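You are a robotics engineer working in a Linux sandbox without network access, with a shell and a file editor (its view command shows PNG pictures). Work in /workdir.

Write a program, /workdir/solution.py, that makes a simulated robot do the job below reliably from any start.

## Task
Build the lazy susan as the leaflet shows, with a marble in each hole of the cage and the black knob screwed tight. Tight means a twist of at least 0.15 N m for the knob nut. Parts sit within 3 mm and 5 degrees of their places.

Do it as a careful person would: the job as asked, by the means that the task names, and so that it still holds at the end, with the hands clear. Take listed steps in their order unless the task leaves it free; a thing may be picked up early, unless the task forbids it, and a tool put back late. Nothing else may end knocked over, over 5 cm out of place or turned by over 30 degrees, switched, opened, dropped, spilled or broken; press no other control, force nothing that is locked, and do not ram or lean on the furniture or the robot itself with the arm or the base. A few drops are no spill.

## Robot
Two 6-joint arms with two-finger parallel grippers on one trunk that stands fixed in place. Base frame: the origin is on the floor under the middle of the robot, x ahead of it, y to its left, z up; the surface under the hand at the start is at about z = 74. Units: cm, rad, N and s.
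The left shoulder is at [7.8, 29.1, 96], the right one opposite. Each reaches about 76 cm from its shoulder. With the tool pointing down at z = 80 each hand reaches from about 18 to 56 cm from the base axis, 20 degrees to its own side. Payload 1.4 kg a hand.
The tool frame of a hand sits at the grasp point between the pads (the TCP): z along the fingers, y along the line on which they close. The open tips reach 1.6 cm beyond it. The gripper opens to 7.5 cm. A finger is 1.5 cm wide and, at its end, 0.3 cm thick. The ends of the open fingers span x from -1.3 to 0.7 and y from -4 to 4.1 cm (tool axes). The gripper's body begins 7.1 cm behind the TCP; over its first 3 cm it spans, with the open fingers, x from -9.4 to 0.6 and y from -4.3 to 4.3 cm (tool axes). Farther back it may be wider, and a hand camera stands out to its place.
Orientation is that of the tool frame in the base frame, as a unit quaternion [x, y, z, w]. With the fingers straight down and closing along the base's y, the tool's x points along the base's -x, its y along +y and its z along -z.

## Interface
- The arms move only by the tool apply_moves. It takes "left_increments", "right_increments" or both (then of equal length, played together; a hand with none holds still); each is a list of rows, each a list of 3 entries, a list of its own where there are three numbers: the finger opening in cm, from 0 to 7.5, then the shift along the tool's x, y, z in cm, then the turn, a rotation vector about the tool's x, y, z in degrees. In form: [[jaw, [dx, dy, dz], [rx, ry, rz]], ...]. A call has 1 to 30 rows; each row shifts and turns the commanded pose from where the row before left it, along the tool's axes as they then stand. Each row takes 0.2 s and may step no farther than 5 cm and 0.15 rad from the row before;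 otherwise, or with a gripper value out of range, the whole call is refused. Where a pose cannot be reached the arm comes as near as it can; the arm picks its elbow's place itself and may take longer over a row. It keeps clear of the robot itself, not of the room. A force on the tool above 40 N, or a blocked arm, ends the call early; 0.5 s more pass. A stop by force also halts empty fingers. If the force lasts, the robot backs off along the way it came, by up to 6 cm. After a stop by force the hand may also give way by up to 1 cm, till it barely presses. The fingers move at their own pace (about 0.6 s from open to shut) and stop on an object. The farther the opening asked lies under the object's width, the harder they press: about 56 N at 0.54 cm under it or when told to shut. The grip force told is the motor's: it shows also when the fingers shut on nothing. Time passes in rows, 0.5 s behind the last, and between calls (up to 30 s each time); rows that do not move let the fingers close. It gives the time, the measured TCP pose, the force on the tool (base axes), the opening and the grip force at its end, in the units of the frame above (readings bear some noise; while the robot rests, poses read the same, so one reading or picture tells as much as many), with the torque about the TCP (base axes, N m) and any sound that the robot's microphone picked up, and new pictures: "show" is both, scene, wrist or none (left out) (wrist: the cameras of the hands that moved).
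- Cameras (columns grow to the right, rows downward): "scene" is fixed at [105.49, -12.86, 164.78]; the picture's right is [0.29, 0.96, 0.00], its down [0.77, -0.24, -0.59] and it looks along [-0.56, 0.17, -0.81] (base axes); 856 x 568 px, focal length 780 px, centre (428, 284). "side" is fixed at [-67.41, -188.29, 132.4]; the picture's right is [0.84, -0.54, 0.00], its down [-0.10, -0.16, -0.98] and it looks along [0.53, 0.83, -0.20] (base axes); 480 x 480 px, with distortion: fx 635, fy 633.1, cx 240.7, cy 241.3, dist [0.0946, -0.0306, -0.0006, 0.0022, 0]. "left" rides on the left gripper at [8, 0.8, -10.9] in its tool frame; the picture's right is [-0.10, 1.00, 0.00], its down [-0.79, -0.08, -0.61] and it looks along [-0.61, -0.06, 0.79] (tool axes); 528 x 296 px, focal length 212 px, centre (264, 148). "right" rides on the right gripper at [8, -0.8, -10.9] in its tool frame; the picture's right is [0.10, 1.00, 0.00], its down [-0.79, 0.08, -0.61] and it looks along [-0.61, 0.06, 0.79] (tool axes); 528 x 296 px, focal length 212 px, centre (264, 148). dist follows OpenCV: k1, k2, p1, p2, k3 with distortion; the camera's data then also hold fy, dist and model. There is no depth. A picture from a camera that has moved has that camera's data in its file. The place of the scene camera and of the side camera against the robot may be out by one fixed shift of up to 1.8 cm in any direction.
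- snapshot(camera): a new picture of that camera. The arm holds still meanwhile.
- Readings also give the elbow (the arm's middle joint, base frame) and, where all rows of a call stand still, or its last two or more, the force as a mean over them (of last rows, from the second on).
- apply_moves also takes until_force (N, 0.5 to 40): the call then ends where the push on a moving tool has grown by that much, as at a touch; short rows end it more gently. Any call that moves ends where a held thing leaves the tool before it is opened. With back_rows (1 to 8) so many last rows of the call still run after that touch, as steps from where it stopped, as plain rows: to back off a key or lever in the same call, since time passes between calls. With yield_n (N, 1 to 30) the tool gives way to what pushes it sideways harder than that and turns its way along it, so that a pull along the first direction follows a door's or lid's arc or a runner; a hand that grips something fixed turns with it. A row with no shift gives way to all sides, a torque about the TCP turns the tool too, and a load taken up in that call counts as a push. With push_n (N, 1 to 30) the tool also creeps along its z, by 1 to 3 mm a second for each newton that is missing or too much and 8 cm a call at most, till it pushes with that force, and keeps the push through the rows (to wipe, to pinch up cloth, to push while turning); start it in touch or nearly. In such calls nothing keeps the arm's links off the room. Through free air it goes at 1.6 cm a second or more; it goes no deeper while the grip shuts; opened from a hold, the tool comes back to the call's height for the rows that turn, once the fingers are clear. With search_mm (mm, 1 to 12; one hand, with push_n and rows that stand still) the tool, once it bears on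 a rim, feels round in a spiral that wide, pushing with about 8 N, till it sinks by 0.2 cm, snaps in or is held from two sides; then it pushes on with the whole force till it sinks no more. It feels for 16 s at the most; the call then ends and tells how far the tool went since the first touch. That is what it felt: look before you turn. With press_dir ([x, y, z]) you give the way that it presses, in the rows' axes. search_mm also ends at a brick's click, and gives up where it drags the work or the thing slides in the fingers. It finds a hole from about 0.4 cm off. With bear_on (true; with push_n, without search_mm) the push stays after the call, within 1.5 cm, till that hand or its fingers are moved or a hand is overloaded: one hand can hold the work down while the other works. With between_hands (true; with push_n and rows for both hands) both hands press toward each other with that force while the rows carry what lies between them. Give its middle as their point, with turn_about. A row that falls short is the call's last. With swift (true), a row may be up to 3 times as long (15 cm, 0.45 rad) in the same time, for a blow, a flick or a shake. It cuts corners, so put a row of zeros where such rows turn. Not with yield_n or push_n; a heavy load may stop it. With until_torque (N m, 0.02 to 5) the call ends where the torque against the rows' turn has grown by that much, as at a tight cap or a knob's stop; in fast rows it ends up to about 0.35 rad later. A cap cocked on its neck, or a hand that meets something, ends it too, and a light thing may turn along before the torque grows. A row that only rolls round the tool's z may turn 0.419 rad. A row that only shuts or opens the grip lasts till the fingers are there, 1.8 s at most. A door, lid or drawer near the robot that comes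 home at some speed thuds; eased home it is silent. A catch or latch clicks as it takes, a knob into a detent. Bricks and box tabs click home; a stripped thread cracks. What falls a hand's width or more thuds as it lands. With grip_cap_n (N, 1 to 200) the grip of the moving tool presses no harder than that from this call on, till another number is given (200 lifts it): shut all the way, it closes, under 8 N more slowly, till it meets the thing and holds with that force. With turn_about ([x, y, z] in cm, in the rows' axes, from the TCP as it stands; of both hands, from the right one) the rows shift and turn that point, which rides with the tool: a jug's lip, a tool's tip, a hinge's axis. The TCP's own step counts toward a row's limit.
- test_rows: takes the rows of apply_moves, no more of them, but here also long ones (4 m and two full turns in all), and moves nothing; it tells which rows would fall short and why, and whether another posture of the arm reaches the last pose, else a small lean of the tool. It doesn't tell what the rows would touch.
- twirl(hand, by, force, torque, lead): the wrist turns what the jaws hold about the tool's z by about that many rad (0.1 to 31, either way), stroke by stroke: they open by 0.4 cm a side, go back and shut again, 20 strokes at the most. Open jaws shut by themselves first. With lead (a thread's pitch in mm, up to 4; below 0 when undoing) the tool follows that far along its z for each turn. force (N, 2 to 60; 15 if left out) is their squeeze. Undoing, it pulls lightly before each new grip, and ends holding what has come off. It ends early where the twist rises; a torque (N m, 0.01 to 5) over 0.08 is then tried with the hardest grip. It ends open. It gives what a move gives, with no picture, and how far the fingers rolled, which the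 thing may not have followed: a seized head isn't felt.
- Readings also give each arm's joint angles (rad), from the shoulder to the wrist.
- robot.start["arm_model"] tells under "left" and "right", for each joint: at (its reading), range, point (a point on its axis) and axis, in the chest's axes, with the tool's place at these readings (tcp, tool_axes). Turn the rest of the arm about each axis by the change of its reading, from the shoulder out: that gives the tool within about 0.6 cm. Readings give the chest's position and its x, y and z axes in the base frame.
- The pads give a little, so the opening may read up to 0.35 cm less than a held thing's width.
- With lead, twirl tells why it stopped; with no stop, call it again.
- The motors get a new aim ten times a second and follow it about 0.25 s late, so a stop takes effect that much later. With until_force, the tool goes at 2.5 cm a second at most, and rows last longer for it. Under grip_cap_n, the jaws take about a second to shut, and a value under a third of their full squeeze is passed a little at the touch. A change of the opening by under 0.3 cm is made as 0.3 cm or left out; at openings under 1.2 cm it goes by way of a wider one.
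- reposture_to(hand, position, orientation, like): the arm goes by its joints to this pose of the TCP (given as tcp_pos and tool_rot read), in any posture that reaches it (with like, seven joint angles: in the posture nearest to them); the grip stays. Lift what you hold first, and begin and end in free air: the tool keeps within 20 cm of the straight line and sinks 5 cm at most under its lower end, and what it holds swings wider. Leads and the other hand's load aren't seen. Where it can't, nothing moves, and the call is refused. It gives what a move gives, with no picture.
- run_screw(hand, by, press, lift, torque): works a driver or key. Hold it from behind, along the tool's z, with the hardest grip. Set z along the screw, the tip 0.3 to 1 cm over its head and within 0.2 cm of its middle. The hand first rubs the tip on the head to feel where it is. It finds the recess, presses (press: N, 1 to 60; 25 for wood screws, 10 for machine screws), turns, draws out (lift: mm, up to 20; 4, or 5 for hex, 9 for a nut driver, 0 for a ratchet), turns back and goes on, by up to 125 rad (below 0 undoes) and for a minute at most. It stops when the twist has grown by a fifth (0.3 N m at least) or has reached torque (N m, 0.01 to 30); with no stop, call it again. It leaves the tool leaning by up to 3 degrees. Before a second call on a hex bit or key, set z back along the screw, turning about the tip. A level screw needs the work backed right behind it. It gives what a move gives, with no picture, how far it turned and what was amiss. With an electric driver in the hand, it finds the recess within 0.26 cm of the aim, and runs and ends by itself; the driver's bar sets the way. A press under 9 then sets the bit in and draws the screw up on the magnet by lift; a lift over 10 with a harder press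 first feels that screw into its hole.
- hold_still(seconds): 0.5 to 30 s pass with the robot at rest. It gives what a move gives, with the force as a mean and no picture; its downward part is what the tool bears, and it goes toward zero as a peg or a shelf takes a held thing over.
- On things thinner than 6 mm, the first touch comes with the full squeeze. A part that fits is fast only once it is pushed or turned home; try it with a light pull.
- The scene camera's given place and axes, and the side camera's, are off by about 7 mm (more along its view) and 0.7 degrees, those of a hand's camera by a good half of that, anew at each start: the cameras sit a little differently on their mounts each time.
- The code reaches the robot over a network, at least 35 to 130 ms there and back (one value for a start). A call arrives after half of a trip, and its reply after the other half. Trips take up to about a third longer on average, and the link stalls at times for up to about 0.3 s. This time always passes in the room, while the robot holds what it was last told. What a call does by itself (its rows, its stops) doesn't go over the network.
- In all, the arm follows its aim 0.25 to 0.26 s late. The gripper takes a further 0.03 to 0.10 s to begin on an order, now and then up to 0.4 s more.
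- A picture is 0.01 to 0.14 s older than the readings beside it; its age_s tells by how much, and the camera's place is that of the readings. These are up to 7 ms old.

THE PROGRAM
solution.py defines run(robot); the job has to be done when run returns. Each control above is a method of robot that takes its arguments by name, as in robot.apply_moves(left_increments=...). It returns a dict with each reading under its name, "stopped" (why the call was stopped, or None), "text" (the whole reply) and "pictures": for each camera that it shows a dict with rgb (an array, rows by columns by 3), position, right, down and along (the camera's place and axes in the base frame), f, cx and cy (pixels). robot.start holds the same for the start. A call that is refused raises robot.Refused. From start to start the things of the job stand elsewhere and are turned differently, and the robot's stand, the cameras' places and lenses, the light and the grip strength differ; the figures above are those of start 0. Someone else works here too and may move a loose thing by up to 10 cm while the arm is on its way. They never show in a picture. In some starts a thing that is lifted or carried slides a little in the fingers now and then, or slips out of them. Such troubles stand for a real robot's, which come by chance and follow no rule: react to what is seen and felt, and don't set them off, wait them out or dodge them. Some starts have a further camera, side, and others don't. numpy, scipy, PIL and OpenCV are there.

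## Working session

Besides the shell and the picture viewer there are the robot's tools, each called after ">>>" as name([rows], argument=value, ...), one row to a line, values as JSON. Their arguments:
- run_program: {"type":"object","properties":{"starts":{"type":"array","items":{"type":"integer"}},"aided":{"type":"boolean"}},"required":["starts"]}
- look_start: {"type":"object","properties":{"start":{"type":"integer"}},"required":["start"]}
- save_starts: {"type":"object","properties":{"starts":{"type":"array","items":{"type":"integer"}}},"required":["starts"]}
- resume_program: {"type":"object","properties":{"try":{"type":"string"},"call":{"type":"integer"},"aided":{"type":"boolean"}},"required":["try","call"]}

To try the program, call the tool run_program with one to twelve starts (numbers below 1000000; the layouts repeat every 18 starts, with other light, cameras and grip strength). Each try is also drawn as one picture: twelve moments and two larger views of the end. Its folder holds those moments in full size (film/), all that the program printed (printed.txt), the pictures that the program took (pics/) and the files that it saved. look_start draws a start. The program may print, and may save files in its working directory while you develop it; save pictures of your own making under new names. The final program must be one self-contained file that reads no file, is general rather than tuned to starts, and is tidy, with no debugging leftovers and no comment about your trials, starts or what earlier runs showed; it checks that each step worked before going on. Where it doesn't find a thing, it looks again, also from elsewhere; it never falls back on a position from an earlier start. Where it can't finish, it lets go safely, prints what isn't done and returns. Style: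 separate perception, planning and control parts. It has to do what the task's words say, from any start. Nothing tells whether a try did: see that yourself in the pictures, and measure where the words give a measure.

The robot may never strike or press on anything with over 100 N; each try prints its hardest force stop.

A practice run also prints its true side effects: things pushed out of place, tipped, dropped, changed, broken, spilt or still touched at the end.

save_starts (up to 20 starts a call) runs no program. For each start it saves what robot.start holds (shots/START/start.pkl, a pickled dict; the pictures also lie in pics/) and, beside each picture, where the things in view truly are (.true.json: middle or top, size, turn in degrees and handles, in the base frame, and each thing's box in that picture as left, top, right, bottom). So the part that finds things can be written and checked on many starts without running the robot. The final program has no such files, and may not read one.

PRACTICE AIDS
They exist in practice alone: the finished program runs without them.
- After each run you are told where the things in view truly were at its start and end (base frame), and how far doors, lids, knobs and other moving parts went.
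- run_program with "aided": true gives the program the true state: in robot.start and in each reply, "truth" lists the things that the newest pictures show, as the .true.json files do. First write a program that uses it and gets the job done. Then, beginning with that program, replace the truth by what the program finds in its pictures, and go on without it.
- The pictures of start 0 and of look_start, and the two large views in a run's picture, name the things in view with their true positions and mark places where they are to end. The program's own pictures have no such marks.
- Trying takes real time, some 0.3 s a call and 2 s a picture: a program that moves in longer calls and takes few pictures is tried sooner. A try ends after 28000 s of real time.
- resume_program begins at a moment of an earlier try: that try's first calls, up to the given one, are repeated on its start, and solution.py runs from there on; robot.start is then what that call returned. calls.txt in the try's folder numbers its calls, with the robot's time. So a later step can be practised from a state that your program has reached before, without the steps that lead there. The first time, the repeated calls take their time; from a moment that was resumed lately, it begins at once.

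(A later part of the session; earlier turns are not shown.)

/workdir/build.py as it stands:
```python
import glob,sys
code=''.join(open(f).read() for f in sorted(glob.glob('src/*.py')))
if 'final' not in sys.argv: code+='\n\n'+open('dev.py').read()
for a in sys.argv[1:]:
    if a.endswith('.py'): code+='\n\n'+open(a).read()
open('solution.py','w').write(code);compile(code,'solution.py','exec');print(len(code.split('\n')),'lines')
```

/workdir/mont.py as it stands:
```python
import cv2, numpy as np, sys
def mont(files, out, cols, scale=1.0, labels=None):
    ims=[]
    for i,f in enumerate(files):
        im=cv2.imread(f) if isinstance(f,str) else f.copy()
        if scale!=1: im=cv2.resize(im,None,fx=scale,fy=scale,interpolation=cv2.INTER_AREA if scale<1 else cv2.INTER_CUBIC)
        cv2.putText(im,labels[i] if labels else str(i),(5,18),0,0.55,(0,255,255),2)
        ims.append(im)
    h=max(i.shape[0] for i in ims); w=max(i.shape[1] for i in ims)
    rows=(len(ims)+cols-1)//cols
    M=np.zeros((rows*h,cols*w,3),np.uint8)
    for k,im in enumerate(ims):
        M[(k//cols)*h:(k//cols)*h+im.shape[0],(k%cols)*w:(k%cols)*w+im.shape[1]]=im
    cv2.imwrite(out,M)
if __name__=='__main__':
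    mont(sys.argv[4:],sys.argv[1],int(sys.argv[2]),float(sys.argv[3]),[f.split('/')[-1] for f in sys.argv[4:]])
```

View /workdir/runs/049_start7008/film.png

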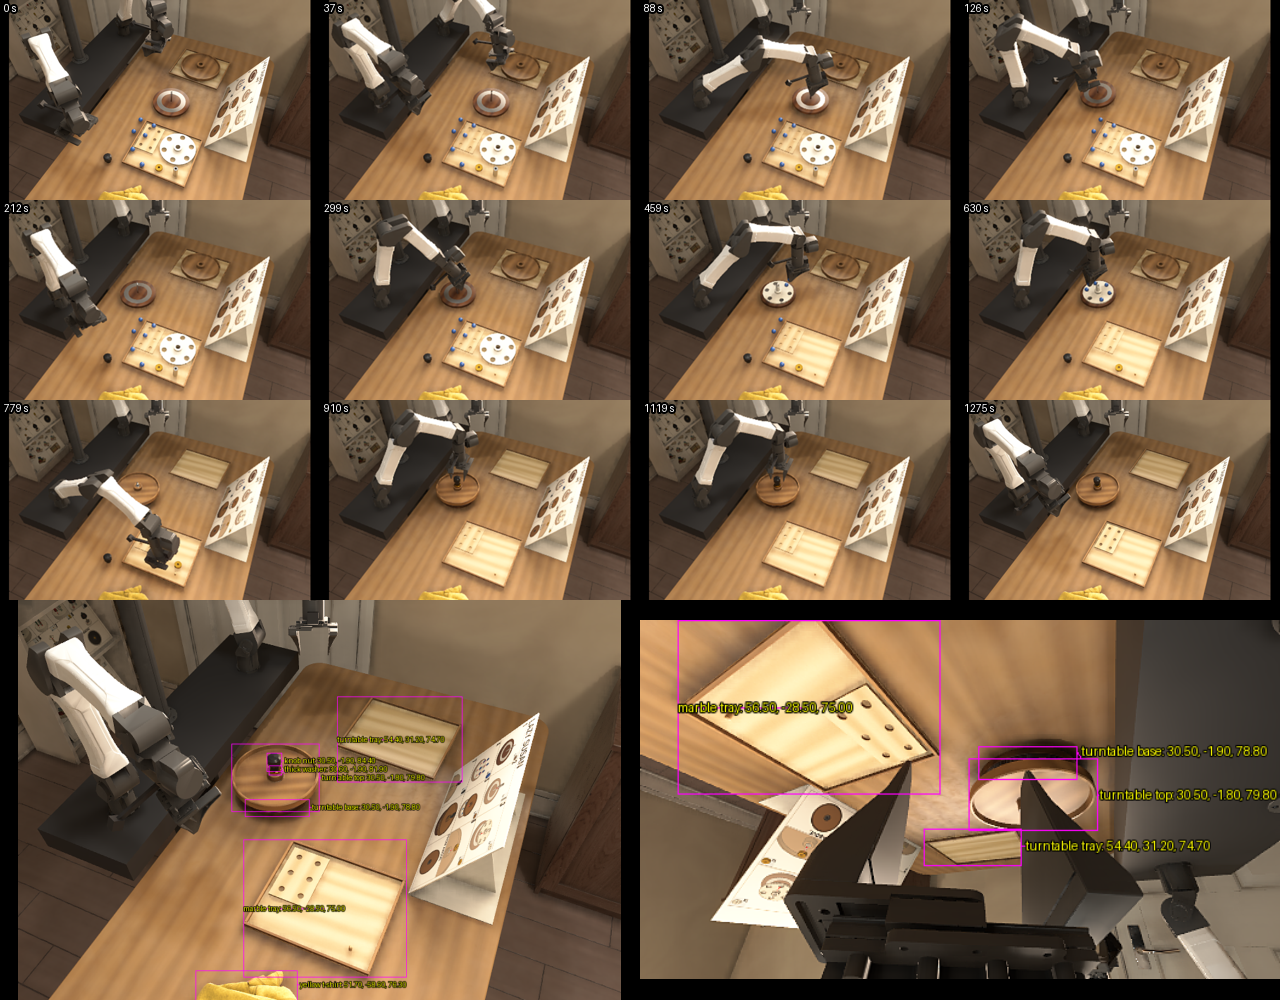

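>>> run_program(starts=[7014,7015,7016,7017,7018,7019,8011,8013,8016,8020,8023,8026])

```text
start 7014: the program ran to its end; ended at 1332 s after 780 calls; force stops 1, the hardest at 42 N; side effects: none; picture: runs/050_start7014/film.png
truly, at the start (base frame, cm): turntable base middle [53.7, 1.6, 78.8], turned -119.0 degrees; bush middle [65.5, -37.0, 77.3], turned -90.0 degrees; marble cage middle [62.0, -25.0, 75.6], turned -90.0 degrees; marble middle [45.9, -26.5, 76.2], turned -56.0 degrees; marble middle [39.9, -20.4, 75.1], turned -11.0 degrees; marble middle [47.5, -38.7, 75.7], turned 140.0 degrees; marble middle [50.5, -24.8, 75.9], turned 60.0 degrees; marble middle [53.5, -35.9, 75.7], turned -80.0 degrees; marble middle [36.3, -28.3, 75.1], turned 24.0 degrees; turntable top middle [55.4, 31.9, 76.2], turned -94.0 degrees; thick washer middle [58.0, -37.0, 75.0], turned -90.0 degrees; knob nut middle [39.5, -36.5, 76.0], turned -103.0 degrees; turntable tray middle [55.4, 31.9, 74.7], turned -94.0 degrees; yellow t-shirt middle [51.7, -58.7, 76.3], its own corners (two of the hem, then the upper outer ends) [[53.7, -67.5, 74.2], [59.6, -60.5, 75.5], [60.5, -53.1, 75.1], [41.6, -62.1, 74.1]], the middle of its top edge [55.0, -47.9, 75.4], 24% lying open
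truly, at the end (base frame, cm): turntable base middle [30.1, -0.4, 78.8], turned -117.0 degrees; bush middle [30.2, -0.4, 78.7], turned -32.0 degrees; marble cage middle [30.2, -0.3, 77.0], turned -46.0 degrees; marble middle [25.9, 4.2, 77.1], turned -45.0 degrees; marble middle [36.1, 1.1, 77.1], turned 34.0 degrees; marble middle [24.2, -1.8, 77.1], turned 87.0 degrees; marble middle [34.6, -4.7, 77.1], turned 95.0 degrees; marble middle [28.6, -6.2, 77.1], turned -2.0 degrees; marble middle [32.0, 5.7, 77.1], turned 74.0 degrees; turntable top middle [30.1, -0.4, 79.8], turned -149.0 degrees; thick washer middle [30.1, -0.4, 81.9], turned -32.0 degrees; knob nut middle [30.1, -0.4, 84.4], turned -34.0 degrees; marble tray middle [56.5, -28.5, 75.0], turned -90.0 degrees; turntable tray middle [55.4, 31.9, 74.7], turned -94.0 degrees; yellow t-shirt middle [51.7, -58.7, 76.3], its own corners (two of the hem, then the upper outer ends) [[53.7, -67.5, 74.2], [59.6, -60.5, 75.5], [60.5, -53.1, 75.1], [41.6, -62.1, 74.1]], the middle of its top edge [55.0, -47.9, 75.4], 24% lying open
Trying again: the knob is no longer where it was.
The lazy susan is built.

start 7015: the program ran to its end; ended at 1252 s after 747 calls; force stops 0; side effects: none; picture: runs/050_start7015/film.png
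truly, at the start (base frame, cm): turntable base middle [50.5, 0.2, 78.8], turned -21.0 degrees; bush middle [65.5, -37.0, 77.3], turned -90.0 degrees; marble cage middle [62.0, -25.0, 75.6], turned -90.0 degrees; marble middle [50.5, -20.0, 75.9], turned -180.0 degrees; marble middle [39.8, -16.2, 75.1], turned 140.0 degrees; marble middle [44.3, -28.2, 76.2], turned -108.0 degrees; marble middle [48.7, -10.2, 75.1], turned -6.0 degrees; marble middle [39.4, -26.5, 75.1], turned -95.0 degrees; marble middle [35.6, -30.9, 75.1], turned -141.0 degrees; turntable top middle [55.0, 27.0, 76.2], turned -88.0 degrees; thick washer middle [58.0, -37.0, 75.0], turned -90.0 degrees; knob nut middle [51.4, -37.0, 76.6], turned 21.0 degrees; turntable tray middle [55.0, 27.0, 74.7], turned -88.0 degrees; yellow t-shirt middle [51.7, -58.6, 76.3], its own corners (two of the hem, then the upper outer ends) [[53.7, -67.5, 74.2], [59.6, -60.5, 75.5], [60.5, -53.1, 75.1], [41.6, -62.1, 74.1]], the middle of its top edge [55.0, -47.9, 75.4], 24% lying open
truly, at the end (base frame, cm): turntable base middle [29.5, 2.2, 78.8], turned -26.0 degrees; bush middle [29.5, 2.3, 78.7], turned -38.0 degrees; marble cage middle [29.5, 2.3, 77.0], turned -47.0 degrees; marble middle [27.6, -3.7, 77.1], turned 170.0 degrees; marble middle [25.4, 6.8, 77.1], turned -108.0 degrees; marble middle [23.6, 0.9, 77.1], turned -75.0 degrees; marble middle [33.8, -2.3, 77.1], turned -10.0 degrees; marble middle [31.4, 8.2, 77.1], turned -40.0 degrees; marble middle [35.6, 3.7, 77.1], turned -159.0 degrees; turntable top middle [29.5, 2.3, 79.8], turned -141.0 degrees; thick washer middle [29.5, 2.2, 81.9], turned -34.0 degrees; knob nut middle [29.5, 2.2, 84.4], turned 139.0 degrees; marble tray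 middle [56.4, -28.6, 75.0], turned -90.0 degrees; turntable tray middle [55.0, 27.0, 74.7], turned -88.0 degrees; yellow t-shirt middle [51.7, -58.6, 76.3], its own corners (two of the hem, then the upper outer ends) [[53.7, -67.5, 74.2], [59.6, -60.5, 75.5], [60.5, -53.1, 75.1], [41.6, -62.1, 74.1]], the middle of its top edge [55.0, -47.9, 75.4], 24% lying open
The lazy susan is built.

start 7016: the program ran to its end; ended at 1656 s after 1048 calls; force stops 8, the hardest at 57 N; side effects: none; picture: runs/050_start7016/film.png
truly, at the start (base frame, cm): turntable base middle [54.3, -11.7, 78.8], turned -1.0 degrees; bush middle [65.5, -47.0, 77.3], turned -90.0 degrees; marble cage middle [62.0, -35.0, 75.6], turned -90.0 degrees; marble middle [39.4, -28.2, 75.1], turned -153.0 degrees; marble middle [48.7, -28.9, 76.2], turned 113.0 degrees; marble middle [32.5, -38.9, 75.1], turned -158.0 degrees; marble middle [39.6, -33.0, 75.1], turned 42.0 degrees; marble middle [48.2, -34.0, 76.2], turned -144.0 degrees; marble middle [32.4, -43.8, 75.1], turned -68.0 degrees; turntable top middle [52.5, 13.8, 76.2], turned -87.0 degrees; thick washer middle [58.0, -47.0, 75.0], turned -90.0 degrees; knob nut middle [47.4, -44.9, 76.6], turned -88.0 degrees; marble tray middle [56.5, -38.5, 75.0], turned -90.0 degrees; turntable tray middle [52.5, 13.8, 74.7], turned -87.0 degrees
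truly, at the end (base frame, cm): turntable base middle [28.4, -4.4, 78.8], turned 1.0 degrees; bush middle [28.4, -4.4, 78.7], turned 178.0 degrees; marble cage middle [28.5, -4.3, 77.0], turned -39.0 degrees; marble middle [29.4, 1.9, 77.1], turned 180.0 degrees; marble middle [34.2, -2.0, 77.1], turned -125.0 degrees; marble middle [27.6, -10.5, 77.1], turned -132.0 degrees; marble middle [33.4, -8.3, 77.1], turned 83.0 degrees; marble middle [23.6, -0.4, 77.1], turned -81.0 degrees; marble middle [22.7, -6.6, 77.1], turned -6.0 degrees; turntable top middle [28.4, -4.3, 79.8], turned -131.0 degrees; thick washer middle [28.4, -4.4, 81.9], turned -29.0 degrees; knob nut middle [28.4, -4.4, 84.4], turned 42.0 degrees; marble tray middle [56.5, -38.5, 75.0], turned -90.0 degrees; turntable tray middle [52.6, 13.8, 74.7], turned -87.0 degrees
The lazy susan is built.

start 7017: the program ran to its end; ended at 1368 s after 792 calls; force stops 0; side effects: none; picture: runs/050_start7017/film.png
truly, at the start (base frame, cm): turntable base middle [54.2, -16.6, 78.8], turned -3.0 degrees; bush middle [65.5, -52.0, 77.3], turned -90.0 degrees; marble cage middle [62.0, -40.0, 75.6], turned -90.0 degrees; marble middle [45.9, -23.2, 75.1], turned -13.0 degrees; marble middle [43.6, -40.6, 76.2], turned 92.0 degrees; marble middle [50.4, -48.6, 75.7], turned 150.0 degrees; marble middle [39.7, -31.7, 75.1], turned 27.0 degrees; marble middle [48.1, -34.3, 76.2], turned -59.0 degrees; marble middle [47.3, -53.8, 75.7], turned -130.0 degrees; turntable top middle [54.6, 12.5, 76.2], turned 148.0 degrees; thick washer middle [58.0, -52.0, 75.0], turned -90.0 degrees; knob nut middle [37.6, -44.0, 76.0], turned -135.0 degrees; turntable tray middle [56.6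, 12.6, 74.7], turned -89.0 degrees; marble tray middle [56.5, -43.5, 75.0], turned -90.0 degrees; yellow t-shirt middle [51.7, -73.7, 76.3], its own corners (two of the hem, then the upper outer ends) [[53.7, -82.5, 74.2], [59.6, -75.5, 75.5], [60.5, -68.1, 75.1], [41.6, -77.1, 74.1]], the middle of its top edge [55.0, -62.9, 75.4], 24% lying open
truly, at the end (base frame, cm): turntable base middle [29.2, -1.6, 78.8], turned -3.0 degrees; bush middle [29.3, -1.6, 78.7], turned -25.0 degrees; marble cage middle [29.3, -1.5, 77.0], turned -101.0 degrees; marble middle [28.1, -7.5, 77.1], turned 35.0 degrees; marble middle [34.0, -5.6, 77.1], turned 134.0 degrees; marble middle [24.7, 2.7, 77.1], turned -68.0 degrees; marble middle [30.5, 4.6, 77.1], turned 83.0 degrees; marble middle [35.1, 0.4, 77.1], turned 65.0 degrees; marble middle [23.3, -3.6, 77.1], turned -16.0 degrees; turntable top middle [29.2, -1.6, 79.8], turned 111.0 degrees; thick washer middle [29.3, -1.6, 81.9], turned -23.0 degrees; knob nut middle [29.2, -1.6, 84.4], turned -57.0 degrees; marble tray middle [56.5, -43.5, 75.0], turned -90.0 degrees; turntable tray middle [56.6, 12.6, 74.7], turned -89.0 degrees
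Trying again: the cage slipped out of the fingers.
The lazy susan is built.

start 7018: the program ran to its end; ended at 944 s after 557 calls; force stops 0; side effects: none; picture: runs/050_start7018/film.png
truly, at the start (base frame, cm): turntable base middle [58.1, 5.6, 78.8], turned -168.0 degrees; bush middle [65.5, -32.0, 77.3], turned -90.0 degrees; marble cage middle [62.0, -20.0, 75.6], turned -90.0 degrees; marble middle [47.3, -5.1, 75.1], turned 142.0 degrees; marble middle [43.7, -20.2, 76.2], turned 94.0 degrees; marble middle [51.0, -29.5, 75.7], turned 66.0 degrees; marble middle [39.7, -12.5, 75.1], turned 52.0 degrees; marble middle [46.3, -15.6, 76.2], turned -49.0 degrees; marble middle [31.1, -26.6, 75.1], turned 113.0 degrees; turntable top middle [54.6, 32.5, 76.2], turned -90.0 degrees; thick washer middle [58.0, -32.0, 75.0], turned -90.0 degrees; knob nut middle [49.1, -34.0, 76.6], turned 90.0 degrees; yellow t-shirt middle [51.7, -53.7, 76.3], its own corners (two of the hem, then the upper outer ends) [[53.7, -62.5, 74.2], [59.6, -55.5, 75.5], [60.5, -48.1, 75.1], [41.6, -57.1, 74.1]], the middle of its top edge [55.0, -42.9, 75.4], 24% lying open; marble tray middle [56.5, -23.5, 75.0], turned -90.0 degrees; turntable tray middle [54.6, 32.5, 74.7], turned -90.0 degrees
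truly, at the end (base frame, cm): turntable base middle [30.8, -0.1, 78.8], turned -169.0 degrees; bush middle [30.9, -0.1, 78.7], turned -39.0 degrees; marble cage middle [30.9, 0.0, 77.0], turned -42.0 degrees; marble middle [47.5, -4.5, 75.1], turned -149.0 degrees; marble middle [46.0, -19.5, 75.9], turned 78.0 degrees; marble middle [51.1, -29.4, 75.7], turned 67.0 degrees; marble middle [39.4, -8.2, 75.1], turned -26.0 degrees; marble middle [47.5, -15.5, 76.2], turned -46.0 degrees; marble middle [33.5, -20.3, 75.1], turned 116.0 degrees; turntable top middle [54.6, 32.5, 76.2], turned -90.0 degrees; thick washer middle [58.2, -31.7, 75.0], turned -90.0 degrees; knob nut middle [49.4, -33.8, 76.6], turned 91.0 degrees; turntable tray middle [54.6, 32.5, 74.7], turned -90.0 degrees; yellow t-shirt middle [51.7, -53.7, 76.3], its own corners (two of the hem, then the upper outer ends) [[53.7, -62.5, 74.2], [59.6, -55.5, 75.5], [60.5, -48.1, 75.1], [41.6, -57.1, 74.1]], the middle of its top edge [55.0, -42.9, 75.4], 24% lying open; marble tray middle [56.8, -23.2, 75.0], turned -90.0 degrees
Trying again: the fingers didn't close on the cage.
Trying again: the fingers didn't close on the cage.
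Trying again: the fingers didn't close on the cage.
Trying again: the fingers didn't close on the marble.
Trying again: the fingers didn't close on the marble.
Trying again: the fingers didn't close on the marble.
Trying again: the fingers didn't close on the marble.
Trying again: the fingers didn't close on the marble.
Trying again: the fingers didn't close on the marble.
Trying again: the fingers didn't close on the marble.
Trying again: the fingers didn't close on the marble.
Trying again: the fingers didn't close on the marble.
Trying again: the fingers didn't close on the marble.
Trying again: the fingers didn't close on the marble.
Trying again: the fingers didn't close on the marble.
Trying again: the fingers didn't close on the marble.
Trying again: the fingers didn't close on the marble.
Trying again: the fingers didn't close on the marble.
Trying again: the fingers didn't close on the marble.
Stopped: 16 attempts weren't enough. Not done: a marble in each hole, the top on all six marbles, the washer on the bolt, the knob screwed tight.

start 7019: the program ran to its end; ended at 461 s after 293 calls; force stops 0; side effects: none; picture: runs/050_start7019/film.png
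truly, at the start (base frame, cm): turntable base middle [49.8, -3.1, 78.8], turned 39.0 degrees; bush middle [65.5, -42.0, 77.3], turned -90.0 degrees; marble cage middle [62.0, -30.0, 75.6], turned -90.0 degrees; marble middle [50.5, -25.0, 75.9], turned 180.0 degrees; marble middle [50.5, -29.8, 75.9], turned 180.0 degrees; marble middle [50.3, -37.9, 75.7], turned -91.0 degrees; marble middle [45.7, -25.0, 75.9], turned 180.0 degrees; marble middle [45.7, -29.8, 75.9], turned 180.0 degrees; marble middle [45.9, -41.4, 75.7], turned -11.0 degrees; turntable top middle [54.6, 27.4, 76.2], turned -81.0 degrees; thick washer middle [58.0, -42.0, 75.0], turned -90.0 degrees; knob nut middle [39.8, -36.9, 76.0], turned 120.0 degrees; yellow t-shirt middle [51.7, -63.7, 76.3], its own corners (two of the hem, then the upper outer ends) [[53.7, -72.5, 74.2], [59.6, -65.5, 75.5], [60.5, -58.1, 75.1], [41.6, -67.1, 74.1]], the middle of its top edge [55.0, -52.9, 75.4], 24% lying open; marble tray middle [56.5, -33.5, 75.0], turned -90.0 degrees; turntable tray middle [54.6, 27.4, 74.7], turned -81.0 degrees
truly, at the end (base frame, cm): turntable base middle [32.4, 0.9, 78.8], turned 39.0 degrees; bush middle [32.4, 1.0, 78.7], turned -27.0 degrees; marble cage middle [32.5, 1.0, 81.5], turned -37.0 degrees; marble middle [50.5, -25.0, 75.9], turned 180.0 degrees; marble middle [50.5, -29.8, 75.9], turned 180.0 degrees; marble middle [50.3, -37.9, 75.7], turned -91.0 degrees; marble middle [45.7, -25.0, 75.9], turned 180.0 degrees; marble middle [45.7, -29.8, 75.9], turned 180.0 degrees; marble middle [45.9, -41.4, 75.7], turned -11.0 degrees; turntable top middle [54.6, 27.4, 76.2], turned -81.0 degrees; thick washer middle [58.0, -42.0, 75.0], turned -90.0 degrees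; knob nut middle [39.8, -36.9, 76.0], turned 120.0 degrees; turntable tray middle [54.6, 27.4, 74.7], turned -81.0 degrees; marble tray middle [56.5, -33.5, 75.0], turned -90.0 degrees; yellow t-shirt middle [51.7, -63.7, 76.3], its own corners (two of the hem, then the upper outer ends) [[53.7, -72.5, 74.2], [59.6, -65.5, 75.5], [60.5, -58.1, 75.1], [41.6, -67.1, 74.1]], the middle of its top edge [55.0, -52.9, 75.4], 24% lying open
Trying again: the cage is no longer where it was.
Trying again: the cage is no longer where it was.
Trying again: the cage is no longer where it was.
Trying again: the cage is no longer where it was.
Trying again: the cage is no longer where it was.
Stopped: 6 attempts weren't enough. Not done: the cage on the bush, a marble in each hole, the top on all six marbles, the washer on the bolt, the knob screwed tight.

start 8011: the program ran to its end; ended at 1275 s after 739 calls; force stops 0; side effects: none; picture: runs/050_start8011/film.png
truly, at the start (base frame, cm): turntable base middle [57.0, -15.5, 78.8], turned -13.0 degrees; bush middle [65.5, -52.0, 77.3], turned -90.0 degrees; marble cage middle [62.0, -40.0, 75.6], turned -90.0 degrees; marble middle [46.5, -34.7, 76.2], turned 140.0 degrees; marble middle [50.5, -39.8, 75.9], turned 180.0 degrees; marble middle [26.8, -47.5, 75.1], turned -53.0 degrees; marble middle [39.6, -31.2, 75.1], turned 158.0 degrees; marble middle [27.0, -34.2, 75.1], turned 49.0 degrees; marble middle [45.6, -46.5, 76.2], turned 98.0 degrees; turntable top middle [54.4, 12.7, 76.2], turned -94.0 degrees; thick washer middle [58.0, -52.0, 75.0], turned -90.0 degrees; knob nut middle [41.5, -57.1, 76.0], turned 119.0 degrees; yellow t-shirt middle [51.7, -73.7, 76.3], its own corners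 (two of the hem, then the upper outer ends) [[53.7, -82.5, 74.2], [59.6, -75.5, 75.5], [60.5, -68.1, 75.1], [41.6, -77.1, 74.1]], the middle of its top edge [55.0, -62.9, 75.4], 24% lying open; turntable tray middle [54.4, 12.7, 74.7], turned -94.0 degrees; marble tray middle [56.5, -43.5, 75.0], turned -90.0 degrees
truly, at the end (base frame, cm): turntable base middle [30.5, -5.4, 78.8], turned -14.0 degrees; bush middle [30.6, -5.4, 78.7], turned -27.0 degrees; marble cage middle [30.6, -5.3, 77.0], turned -33.0 degrees; marble middle [25.5, -1.8, 77.1], turned 155.0 degrees; marble middle [25.0, -8.1, 77.1], turned -130.0 degrees; marble middle [30.2, -11.5, 77.1], turned -5.0 degrees; marble middle [36.2, -2.6, 77.1], turned -141.0 degrees; marble middle [35.9, -8.7, 77.1], turned 97.0 degrees; marble middle [31.0, 1.0, 77.1], turned 172.0 degrees; turntable top middle [30.6, -5.4, 79.8], turned -131.0 degrees; thick washer middle [30.6, -5.4, 81.9], turned -40.0 degrees; knob nut middle [30.5, -5.4, 84.4], turned -80.0 degrees; marble tray middle [56.5, -43.5, 75.0], turned -90.0 degrees; turntable tray middle [54.4, 12.7, 74.7], turned -94.0 degrees
truly, parts that move: brown carton front bottom flap turns from 90 (shut) to 0 (open) degrees: 0 at the start, 0 to 0 on the way, 0 at the end
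Trying again: the washer is no longer where it was.
The lazy susan is built.

start 8013: the program ran to its end; ended at 1386 s after 827 calls; force stops 0; side effects: none; picture: runs/050_start8013/film.png
truly, at the start (base frame, cm): turntable base middle [54.8, 4.0, 78.8], turned -92.0 degrees; bush middle [65.5, -32.0, 77.3], turned -90.0 degrees; marble cage middle [62.0, -20.0, 75.6], turned -90.0 degrees; marble middle [48.3, -6.1, 75.1], turned 22.0 degrees; marble middle [39.0, -21.1, 75.1], turned 83.0 degrees; marble middle [34.7, -27.4, 75.1], turned 162.0 degrees; marble middle [49.8, -20.2, 76.2], turned -67.0 degrees; marble middle [45.7, -19.8, 75.9], turned 180.0 degrees; marble middle [52.0, -31.4, 75.7], turned 81.0 degrees; turntable top middle [54.9, 34.2, 76.2], turned -90.0 degrees; thick washer middle [58.0, -32.0, 75.0], turned -90.0 degrees; knob nut middle [43.8, -31.5, 76.6], turned -10.0 degrees; yellow t-shirt middle [51.7, -53.7, 76.3], its own corners (two of the hem, then the upper outer ends) [[53.7, -62.5, 74.2], [59.6, -55.5, 75.5], [60.5, -48.1, 75.1], [41.6, -57.1, 74.1]], the middle of its top edge [55.0, -42.9, 75.4], 24% lying open; turntable tray middle [54.9, 34.2, 74.7], turned -90.0 degrees; marble tray middle [56.5, -23.5, 75.0], turned -90.0 degrees
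truly, at the end (base frame, cm): turntable base middle [32.2, 0.3, 78.8], turned -91.0 degrees; bush middle [32.2, 0.3, 78.7], turned -31.0 degrees; marble cage middle [32.3, 0.4, 77.0], turned -44.0 degrees; marble middle [36.8, -3.9, 77.1], turned 31.0 degrees; marble middle [33.8, 6.4, 77.1], turned -152.0 degrees; marble middle [30.8, -5.5, 77.1], turned -19.0 degrees; marble middle [38.3, 2.0, 77.1], turned -27.0 degrees; marble middle [27.7, 4.6, 77.1], turned 145.0 degrees; marble middle [26.3, -1.4, 77.1], turned 104.0 degrees; turntable top middle [32.2, 0.3, 79.8], turned -147.0 degrees; thick washer middle [32.2, 0.3, 81.9], turned -54.0 degrees; knob nut middle [32.2, 0.3, 84.4], turned 75.0 degrees; turntable tray middle [54.9, 34.2, 74.7], turned -90.0 degrees; marble tray middle [56.5, -23.5, 75.0], turned -90.0 degrees; yellow t-shirt middle [51.7, -53.7, 76.3], its own corners (two of the hem, then the upper outer ends) [[53.7, -62.5, 74.2], [59.6, -55.5, 75.5], [60.5, -48.1, 75.1], [41.6, -57.1, 74.1]], the middle of its top edge [55.0, -42.9, 75.4], 24% lying open
truly, parts that move: brown carton front bottom flap turns from 90 (shut) to 0 (open) degrees: 0 at the start, 0 to 0 on the way, 0 at the end
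The lazy susan is built.

start 8016: the program ran to its end; ended at 1262 s after 745 calls; force stops 0; side effects: none; picture: runs/050_start8016/film.png
truly, at the start (base frame, cm): turntable base middle [48.9, -0.5, 78.8], turned 87.0 degrees; bush middle [65.5, -37.0, 77.3], turned -90.0 degrees; marble cage middle [62.0, -25.0, 75.6], turned -90.0 degrees; marble middle [47.2, -18.4, 76.2], turned 60.0 degrees; marble middle [39.5, -24.5, 75.1], turned 52.0 degrees; marble middle [43.7, -33.7, 75.7], turned -77.0 degrees; marble middle [39.4, -16.9, 75.1], turned -1.0 degrees; marble middle [45.7, -24.8, 75.9], turned 180.0 degrees; marble middle [50.8, -38.8, 75.7], turned 109.0 degrees; turntable top middle [54.4, 31.2, 76.2], turned -94.0 degrees; thick washer middle [58.0, -37.0, 75.0], turned -90.0 degrees; knob nut middle [36.1, -42.3, 76.0], turned -118.0 degrees; turntable tray middle [54.4, 31.2, 74.7], turned -94.0 degrees; yellow t-shirt middle [51.7, -58.7, 76.3], its own corners (two of the hem, then the upper outer ends) [[53.7, -67.5, 74.2], [59.6, -60.5, 75.5], [60.5, -53.1, 75.1], [41.6, -62.1, 74.1]], the middle of its top edge [55.0, -47.9, 75.4], 24% lying open; marble tray middle [56.5, -28.5, 75.0], turned -90.0 degrees
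truly, at the end (base frame, cm): turntable base middle [30.4, 1.2, 78.8], turned 88.0 degrees; bush middle [30.4, 1.2, 78.7], turned -24.0 degrees; marble cage middle [30.5, 1.2, 77.0], turned -43.0 degrees; marble middle [36.5, 3.1, 77.1], turned 15.0 degrees; marble middle [32.0, 7.3, 77.1], turned 114.0 degrees; marble middle [29.0, -4.9, 77.1], turned -61.0 degrees; marble middle [24.4, -0.5, 77.1], turned 152.0 degrees; marble middle [26.0, 5.5, 77.1], turned -131.0 degrees; marble middle [35.0, -2.9, 77.1], turned 72.0 degrees; turntable top middle [30.5, 1.2, 79.8], turned -146.0 degrees; thick washer middle [30.4, 1.2, 81.9], turned -29.0 degrees; knob nut middle [30.4, 1.2, 84.4], turned -21.0 degrees; turntable tray middle [54.4, 31.2, 74.7], turned -94.0 degrees; marble tray middle [56.5, -28.5, 75.0], turned -90.0 degrees; yellow t-shirt middle [51.7, -58.7, 76.3], its own corners (two of the hem, then the upper outer ends) [[53.7, -67.5, 74.2], [59.6, -60.5, 75.5], [60.5, -53.1, 75.1], [41.6, -62.1, 74.1]], the middle of its top edge [55.0, -47.9, 75.4], 24% lying open
The lazy susan is built.

start 8020: the program ran to its end; ended at 1307 s after 759 calls; force stops 0; side effects: none; picture: runs/050_start8020/film.png
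truly, at the start (base frame, cm): turntable base middle [47.4, -6.3, 78.8], turned -161.0 degrees; bush middle [65.5, -42.0, 77.3], turned -90.0 degrees; marble cage middle [62.0, -30.0, 75.6], turned -90.0 degrees; marble middle [50.5, -25.0, 75.9], turned 180.0 degrees; marble middle [36.2, -21.3, 75.1], turned 49.0 degrees; marble middle [39.3, -40.2, 75.1], turned 164.0 degrees; marble middle [39.2, -27.2, 75.1], turned -65.0 degrees; marble middle [48.6, -29.2, 76.2], turned 110.0 degrees; marble middle [50.5, -34.6, 75.9], turned 27.0 degrees; turntable top middle [55.1, 27.1, 76.2], turned -88.0 degrees; thick washer middle [58.0, -42.0, 75.0], turned -90.0 degrees; knob nut middle [51.0, -44.0, 76.6], turned 149.0 degrees; turntable tray middle [55.1, 27.1, 74.7], turned -88.0 degrees; yellow t-shirt middle [51.7, -63.7, 76.3], its own corners (two of the hem, then the upper outer ends) [[53.7, -72.5, 74.2], [59.6, -65.5, 75.5], [60.5, -58.1, 75.1], [41.6, -67.1, 74.1]], the middle of its top edge [55.0, -52.9, 75.4], 24% lying open; marble tray middle [56.5, -33.5, 75.0], turned -90.0 degrees
truly, at the end (base frame, cm): turntable base middle [30.1, 1.6, 78.8], turned -162.0 degrees; bush middle [30.1, 1.6, 78.7], turned -25.0 degrees; marble cage middle [30.2, 1.7, 77.0], turned -38.0 degrees; marble middle [35.1, -2.2, 77.1], turned 177.0 degrees; marble middle [36.0, 4.1, 77.1], turned 93.0 degrees; marble middle [24.5, -0.6, 77.1], turned -152.0 degrees; marble middle [25.3, 5.5, 77.1], turned -14.0 degrees; marble middle [31.1, 7.9, 77.1], turned 180.0 degrees; marble middle [29.4, -4.4, 77.1], turned 114.0 degrees; turntable top middle [30.1, 1.7, 79.8], turned -136.0 degrees; thick washer middle [30.1, 1.6, 81.9], turned -24.0 degrees; knob nut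 middle [30.1, 1.6, 84.4], turned -122.0 degrees; marble tray middle [56.5, -33.5, 75.0], turned -90.0 degrees; turntable tray middle [55.1, 27.1, 74.7], turned -88.0 degrees
The lazy susan is built.

start 8023: the program ran to its end; ended at 1263 s after 749 calls; force stops 0; side effects: none; picture: runs/050_start8023/film.png
truly, at the start (base frame, cm): turntable base middle [50.5, 0.2, 78.8], turned -21.0 degrees; bush middle [65.5, -37.0, 77.3], turned -90.0 degrees; marble cage middle [62.0, -25.0, 75.6], turned -90.0 degrees; marble middle [50.5, -20.0, 75.9], turned -180.0 degrees; marble middle [39.8, -16.2, 75.1], turned 140.0 degrees; marble middle [44.3, -28.2, 76.2], turned -108.0 degrees; marble middle [48.7, -10.3, 75.1], turned -6.0 degrees; marble middle [39.4, -26.5, 75.1], turned -95.0 degrees; marble middle [35.5, -30.9, 75.1], turned -141.0 degrees; turntable top middle [55.0, 27.0, 76.2], turned -88.0 degrees; thick washer middle [58.0, -37.0, 75.0], turned -90.0 degrees; knob nut middle [51.4, -37.0, 76.6], turned 20.0 degrees; yellow t-shirt middle [51.7, -58.7, 76.3], its own corners (two of the hem, then the upper outer ends) [[53.7, -67.5, 74.2], [59.6, -60.5, 75.5], [60.5, -53.1, 75.1], [41.6, -62.1, 74.1]], the middle of its top edge [55.0, -47.9, 75.4], 24% lying open; turntable tray middle [55.0, 27.0, 74.7], turned -88.0 degrees; marble tray middle [56.5, -28.5, 75.0], turned -90.0 degrees
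truly, at the end (base frame, cm): turntable base middle [29.2, 2.1, 78.8], turned -22.0 degrees; bush middle [29.2, 2.2, 78.7], turned -31.0 degrees; marble cage middle [29.3, 2.2, 77.0], turned -42.0 degrees; marble middle [30.6, 8.3, 77.1], turned -151.0 degrees; marble middle [33.9, -1.9, 77.1], turned -123.0 degrees; marble middle [23.4, 0.2, 77.1], turned -84.0 degrees; marble middle [28.0, -3.8, 77.1], turned -2.0 degrees; marble middle [35.3, 4.2, 77.1], turned -97.0 degrees; marble middle [24.6, 6.4, 77.1], turned -148.0 degrees; turntable top middle [29.2, 2.2, 79.8], turned -135.0 degrees; thick washer middle [29.2, 2.2, 81.9], turned -29.0 degrees; knob nut middle [29.2, 2.1, 84.4], turned 146.0 degrees; marble tray middle [56.5, -28.6, 75.0], turned -90.0 degrees; turntable tray middle [55.0, 27.0, 74.7], turned -88.0 degrees; yellow t-shirt middle [51.7, -58.7, 76.3], its own corners (two of the hem, then the upper outer ends) [[53.7, -67.5, 74.2], [59.6, -60.5, 75.5], [60.5, -53.1, 75.1], [41.6, -62.1, 74.1]], the middle of its top edge [55.0, -47.9, 75.4], 24% lying open
The lazy susan is built.

start 8026: the program ran to its end; ended at 1369 s after 824 calls; force stops 0; side effects: none; picture: runs/050_start8026/film.png
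truly, at the start (base frame, cm): turntable base middle [58.1, 5.6, 78.8], turned -168.0 degrees; bush middle [65.5, -32.0, 77.3], turned -90.0 degrees; marble cage middle [62.0, -20.0, 75.6], turned -90.0 degrees; marble middle [47.3, -5.1, 75.1], turned 142.0 degrees; marble middle [43.7, -20.2, 76.2], turned 94.0 degrees; marble middle [51.0, -29.5, 75.7], turned 66.0 degrees; marble middle [39.7, -12.5, 75.1], turned 52.0 degrees; marble middle [46.3, -15.6, 76.2], turned -49.0 degrees; marble middle [31.1, -26.6, 75.1], turned 113.0 degrees; turntable top middle [54.6, 32.5, 76.2], turned -90.0 degrees; thick washer middle [58.0, -32.0, 75.0], turned -90.0 degrees; knob nut middle [49.1, -34.0, 76.6], turned 90.0 degrees; yellow t-shirt middle [51.7, -53.7, 76.3], its own corners (two of the hem, then the upper outer ends) [[53.7, -62.5, 74.2], [59.6, -55.5, 75.5], [60.5, -48.1, 75.1], [41.6, -57.1, 74.1]], the middle of its top edge [55.0, -42.9, 75.4], 24% lying open; turntable tray middle [54.6, 32.5, 74.7], turned -90.0 degrees; marble tray middle [56.5, -23.5, 75.0], turned -90.0 degrees
truly, at the end (base frame, cm): turntable base middle [30.9, 0.1, 78.8], turned -172.0 degrees; bush middle [30.9, 0.1, 78.7], turned -40.0 degrees; marble cage middle [30.9, 0.2, 77.0], turned -54.0 degrees; marble middle [28.5, -5.4, 77.1], turned 132.0 degrees; marble middle [24.8, -0.6, 77.1], turned 121.0 degrees; marble middle [27.3, 5.0, 77.1], turned 71.0 degrees; marble middle [34.6, -4.9, 77.1], turned 79.0 degrees; marble middle [37.2, 0.8, 77.1], turned 67.0 degrees; marble middle [33.5, 5.8, 77.1], turned 156.0 degrees; turntable top middle [30.9, 0.1, 79.8], turned -146.0 degrees; thick washer middle [30.9, 0.1, 81.9], turned -55.0 degrees; knob nut middle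 [30.9, 0.1, 84.4], turned 147.0 degrees; turntable tray middle [54.6, 32.5, 74.7], turned -90.0 degrees; marble tray middle [56.5, -23.5, 75.0], turned -90.0 degrees; yellow t-shirt middle [51.7, -53.7, 76.3], its own corners (two of the hem, then the upper outer ends) [[53.7, -62.5, 74.2], [59.6, -55.5, 75.5], [60.5, -48.1, 75.1], [41.6, -57.1, 74.1]], the middle of its top edge [55.0, -42.9, 75.4], 24% lying open
The lazy susan is built.
```

```bash
cd /workdir; for s in 7016 7018 7019; do echo == $s; ls runs/050_start$s/pics | grep png | sed 's/\.png//; s/_right/r/; s/_left/l/' | tr '\n' ' ' | cut -c1-900; echo; done
```

```text
== 7016
000l 000r 000_scene 000_side 008r 010r 013r 016r 018r 021r 024r 026r 029r 031r 034r 036r 039r 041r 044r 048r 050r 079r 081r 084r 086r 088r 091r 093r 096r 098r 1002r 1011r 1020r 102l 1030r 1039r 1048r 104l 1057r 1067r 1076r 107l 1085r 1094r 109l 1103r 1114r 112l 114l 116l 119l 121l 123r 126l 129l 131l 134l 138r 140r 143r 146r 149r 152r 162r 204r 217r 230r 239r 291r 294r 307r 311l 316r 318r 320r 322r 324r 327r 329r 331r 333r 335r 338r 340r 342r 346r 375r 377r 379r 383r 412r 414r 416r 419r 421r 432l 434l 457r 493l 497r 498l 501r 503r 515l 516r 552r 555r 558r 561r 571r 581r 584r 586r 595r 606r 609r 611r 620r 631r 634r 636r 645r 655r 659r 661r 670r 680r 683r 686r 695r 707r 709r 713l 714r 717l 720l 729r 730l 747l 774l 777r 779r 781r 783r 787l 789l 791l 793l 797r 800r 810r 872r 875r 878r 887r 890r 928r 937r 946r 956r 965r 974r 983r 993r 

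== 7018
000l 000r 000_scene 000_side 008r 010r 014r 016r 021l 023l 026l 028l 031l 033l 036l 038l 041l 043l 046l 050l 052l 081l 083l 086l 088l 091l 093l 095l 098l 100l 104r 107r 109r 112r 114r 116r 119r 121r 123r 126l 128l 131l 133l 136l 140r 142r 145r 147r 151r 153r 164r 197r 201r 202l 205r 207r 224r 225l 228r 230r 243r 244l 247r 250r 262r 263l 267r 269r 279l 280r 313r 316r 320r 322r 334r 338r 340r 352r 356r 358r 370r 374r 377r 389r 393r 395r 407r 411r 414r 426r 430r 432r 434r 446r 449r 452r 464r 467r 470r 483r 486r 488r 502r 505r 508r 521r 524r 527r 539r 542r 546r 558r 561r 564r 578r 581r 584r 596r 600r 603r 

== 7019
000l 000r 000_scene 000_side 008r 010r 014r 017r 020r 022r 025r 027r 030r 032r 035r 037r 040r 042r 045r 047r 051r 054r 076r 078r 081r 083r 086r 088r 090r 093r 095r 100l 102l 104l 107l 109l 112l 114l 116l 119l 121r 123l 126l 128l 131l 135r 137r 140r 142r 146r 148r 158r 194r 197r 198l 201r 204r 218l 219r 244r 261r 281r 287r 292r 298r 303r 308r 315r 317r 319r 321r 323r 325r 327r 329r 331r 334r 
```

>>> run_program(starts=[7018], aided=true)

```text
start 7018: the program ran to its end; ended at 914 s after 541 calls; force stops 0; side effects: none; picture: runs/051_start7018/film.png
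truly, at the start (base frame, cm): turntable base middle [58.1, 5.6, 78.8], turned -168.0 degrees; bush middle [65.5, -32.0, 77.3], turned -90.0 degrees; marble cage middle [62.0, -20.0, 75.6], turned -90.0 degrees; marble middle [47.3, -5.1, 75.1], turned 142.0 degrees; marble middle [43.7, -20.2, 76.2], turned 94.0 degrees; marble middle [51.0, -29.5, 75.7], turned 66.0 degrees; marble middle [39.7, -12.5, 75.1], turned 52.0 degrees; marble middle [46.3, -15.6, 76.2], turned -49.0 degrees; marble middle [31.1, -26.6, 75.1], turned 113.0 degrees; turntable top middle [54.6, 32.5, 76.2], turned -90.0 degrees; thick washer middle [58.0, -32.0, 75.0], turned -90.0 degrees; knob nut middle [49.1, -34.0, 76.6], turned 90.0 degrees; yellow t-shirt middle [51.7, -53.7, 76.3], its own corners (two of the hem, then the upper outer ends) [[53.7, -62.5, 74.2], [59.6, -55.5, 75.5], [60.5, -48.1, 75.1], [41.6, -57.1, 74.1]], the middle of its top edge [55.0, -42.9, 75.4], 24% lying open; marble tray middle [56.5, -23.5, 75.0], turned -90.0 degrees; turntable tray middle [54.6, 32.5, 74.7], turned -90.0 degrees
truly, at the end (base frame, cm): turntable base middle [30.9, 0.2, 78.8], turned -170.0 degrees; bush middle [30.9, 0.2, 78.7], turned -39.0 degrees; marble cage middle [30.9, 0.3, 77.1], turned -43.0 degrees; marble middle [49.4, -2.0, 75.1], turned 131.0 degrees; marble middle [43.7, -20.0, 76.2], turned 95.0 degrees; marble middle [51.1, -29.4, 75.7], turned 67.0 degrees; marble middle [39.7, -8.7, 75.1], turned -48.0 degrees; marble middle [47.8, -14.7, 76.2], turned -67.0 degrees; marble middle [31.6, -25.4, 75.1], turned 134.0 degrees; turntable top middle [54.6, 32.5, 76.2], turned -90.0 degrees; thick washer middle [58.3, -31.8, 75.0], turned -90.0 degrees; knob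 nut middle [49.5, -33.8, 76.6], turned 91.0 degrees; turntable tray middle [54.6, 32.5, 74.7], turned -90.0 degrees; yellow t-shirt middle [51.7, -53.7, 76.3], its own corners (two of the hem, then the upper outer ends) [[53.7, -62.5, 74.2], [59.6, -55.5, 75.5], [60.5, -48.1, 75.1], [41.6, -57.1, 74.1]], the middle of its top edge [55.0, -42.9, 75.4], 24% lying open; marble tray middle [56.9, -23.2, 75.0], turned -90.0 degrees
Trying again: the fingers didn't close on the cage.
Trying again: the fingers didn't close on the cage.
Trying again: the fingers didn't close on the marble.
Trying again: the fingers didn't close on the marble.
Trying again: the fingers didn't close on the marble.
Trying again: the fingers didn't close on the marble.
Trying again: the fingers didn't close on the marble.
Trying again: the fingers didn't close on the marble.
Trying again: the fingers didn't close on the marble.
Trying again: the fingers didn't close on the marble.
Trying again: the fingers didn't close on the marble.
Trying again: the fingers didn't close on the marble.
Trying again: the fingers didn't close on the marble.
Trying again: the fingers didn't close on the marble.
Trying again: the fingers didn't close on the marble.
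Trying again: the fingers didn't close on the marble.
Trying again: the fingers didn't close on the marble.
Trying again: the fingers didn't close on the marble.
Stopped: 16 attempts weren't enough. Not done: a marble in each hole, the top on all six marbles, the washer on the bolt, the knob screwed tight.
```

```bash
cd /workdir; python build.py && P=runs/050_start7018/pics; python mont.py v/m7018.png 3 0.8 $(for n in 153 164 205 207 320 322; do echo $P/${n}_right.png; done) $(for n in 204 219 244 261 281 292; do echo runs/050_start7019/pics/${n}_right.png; done)
```

```text
2055 lines
```

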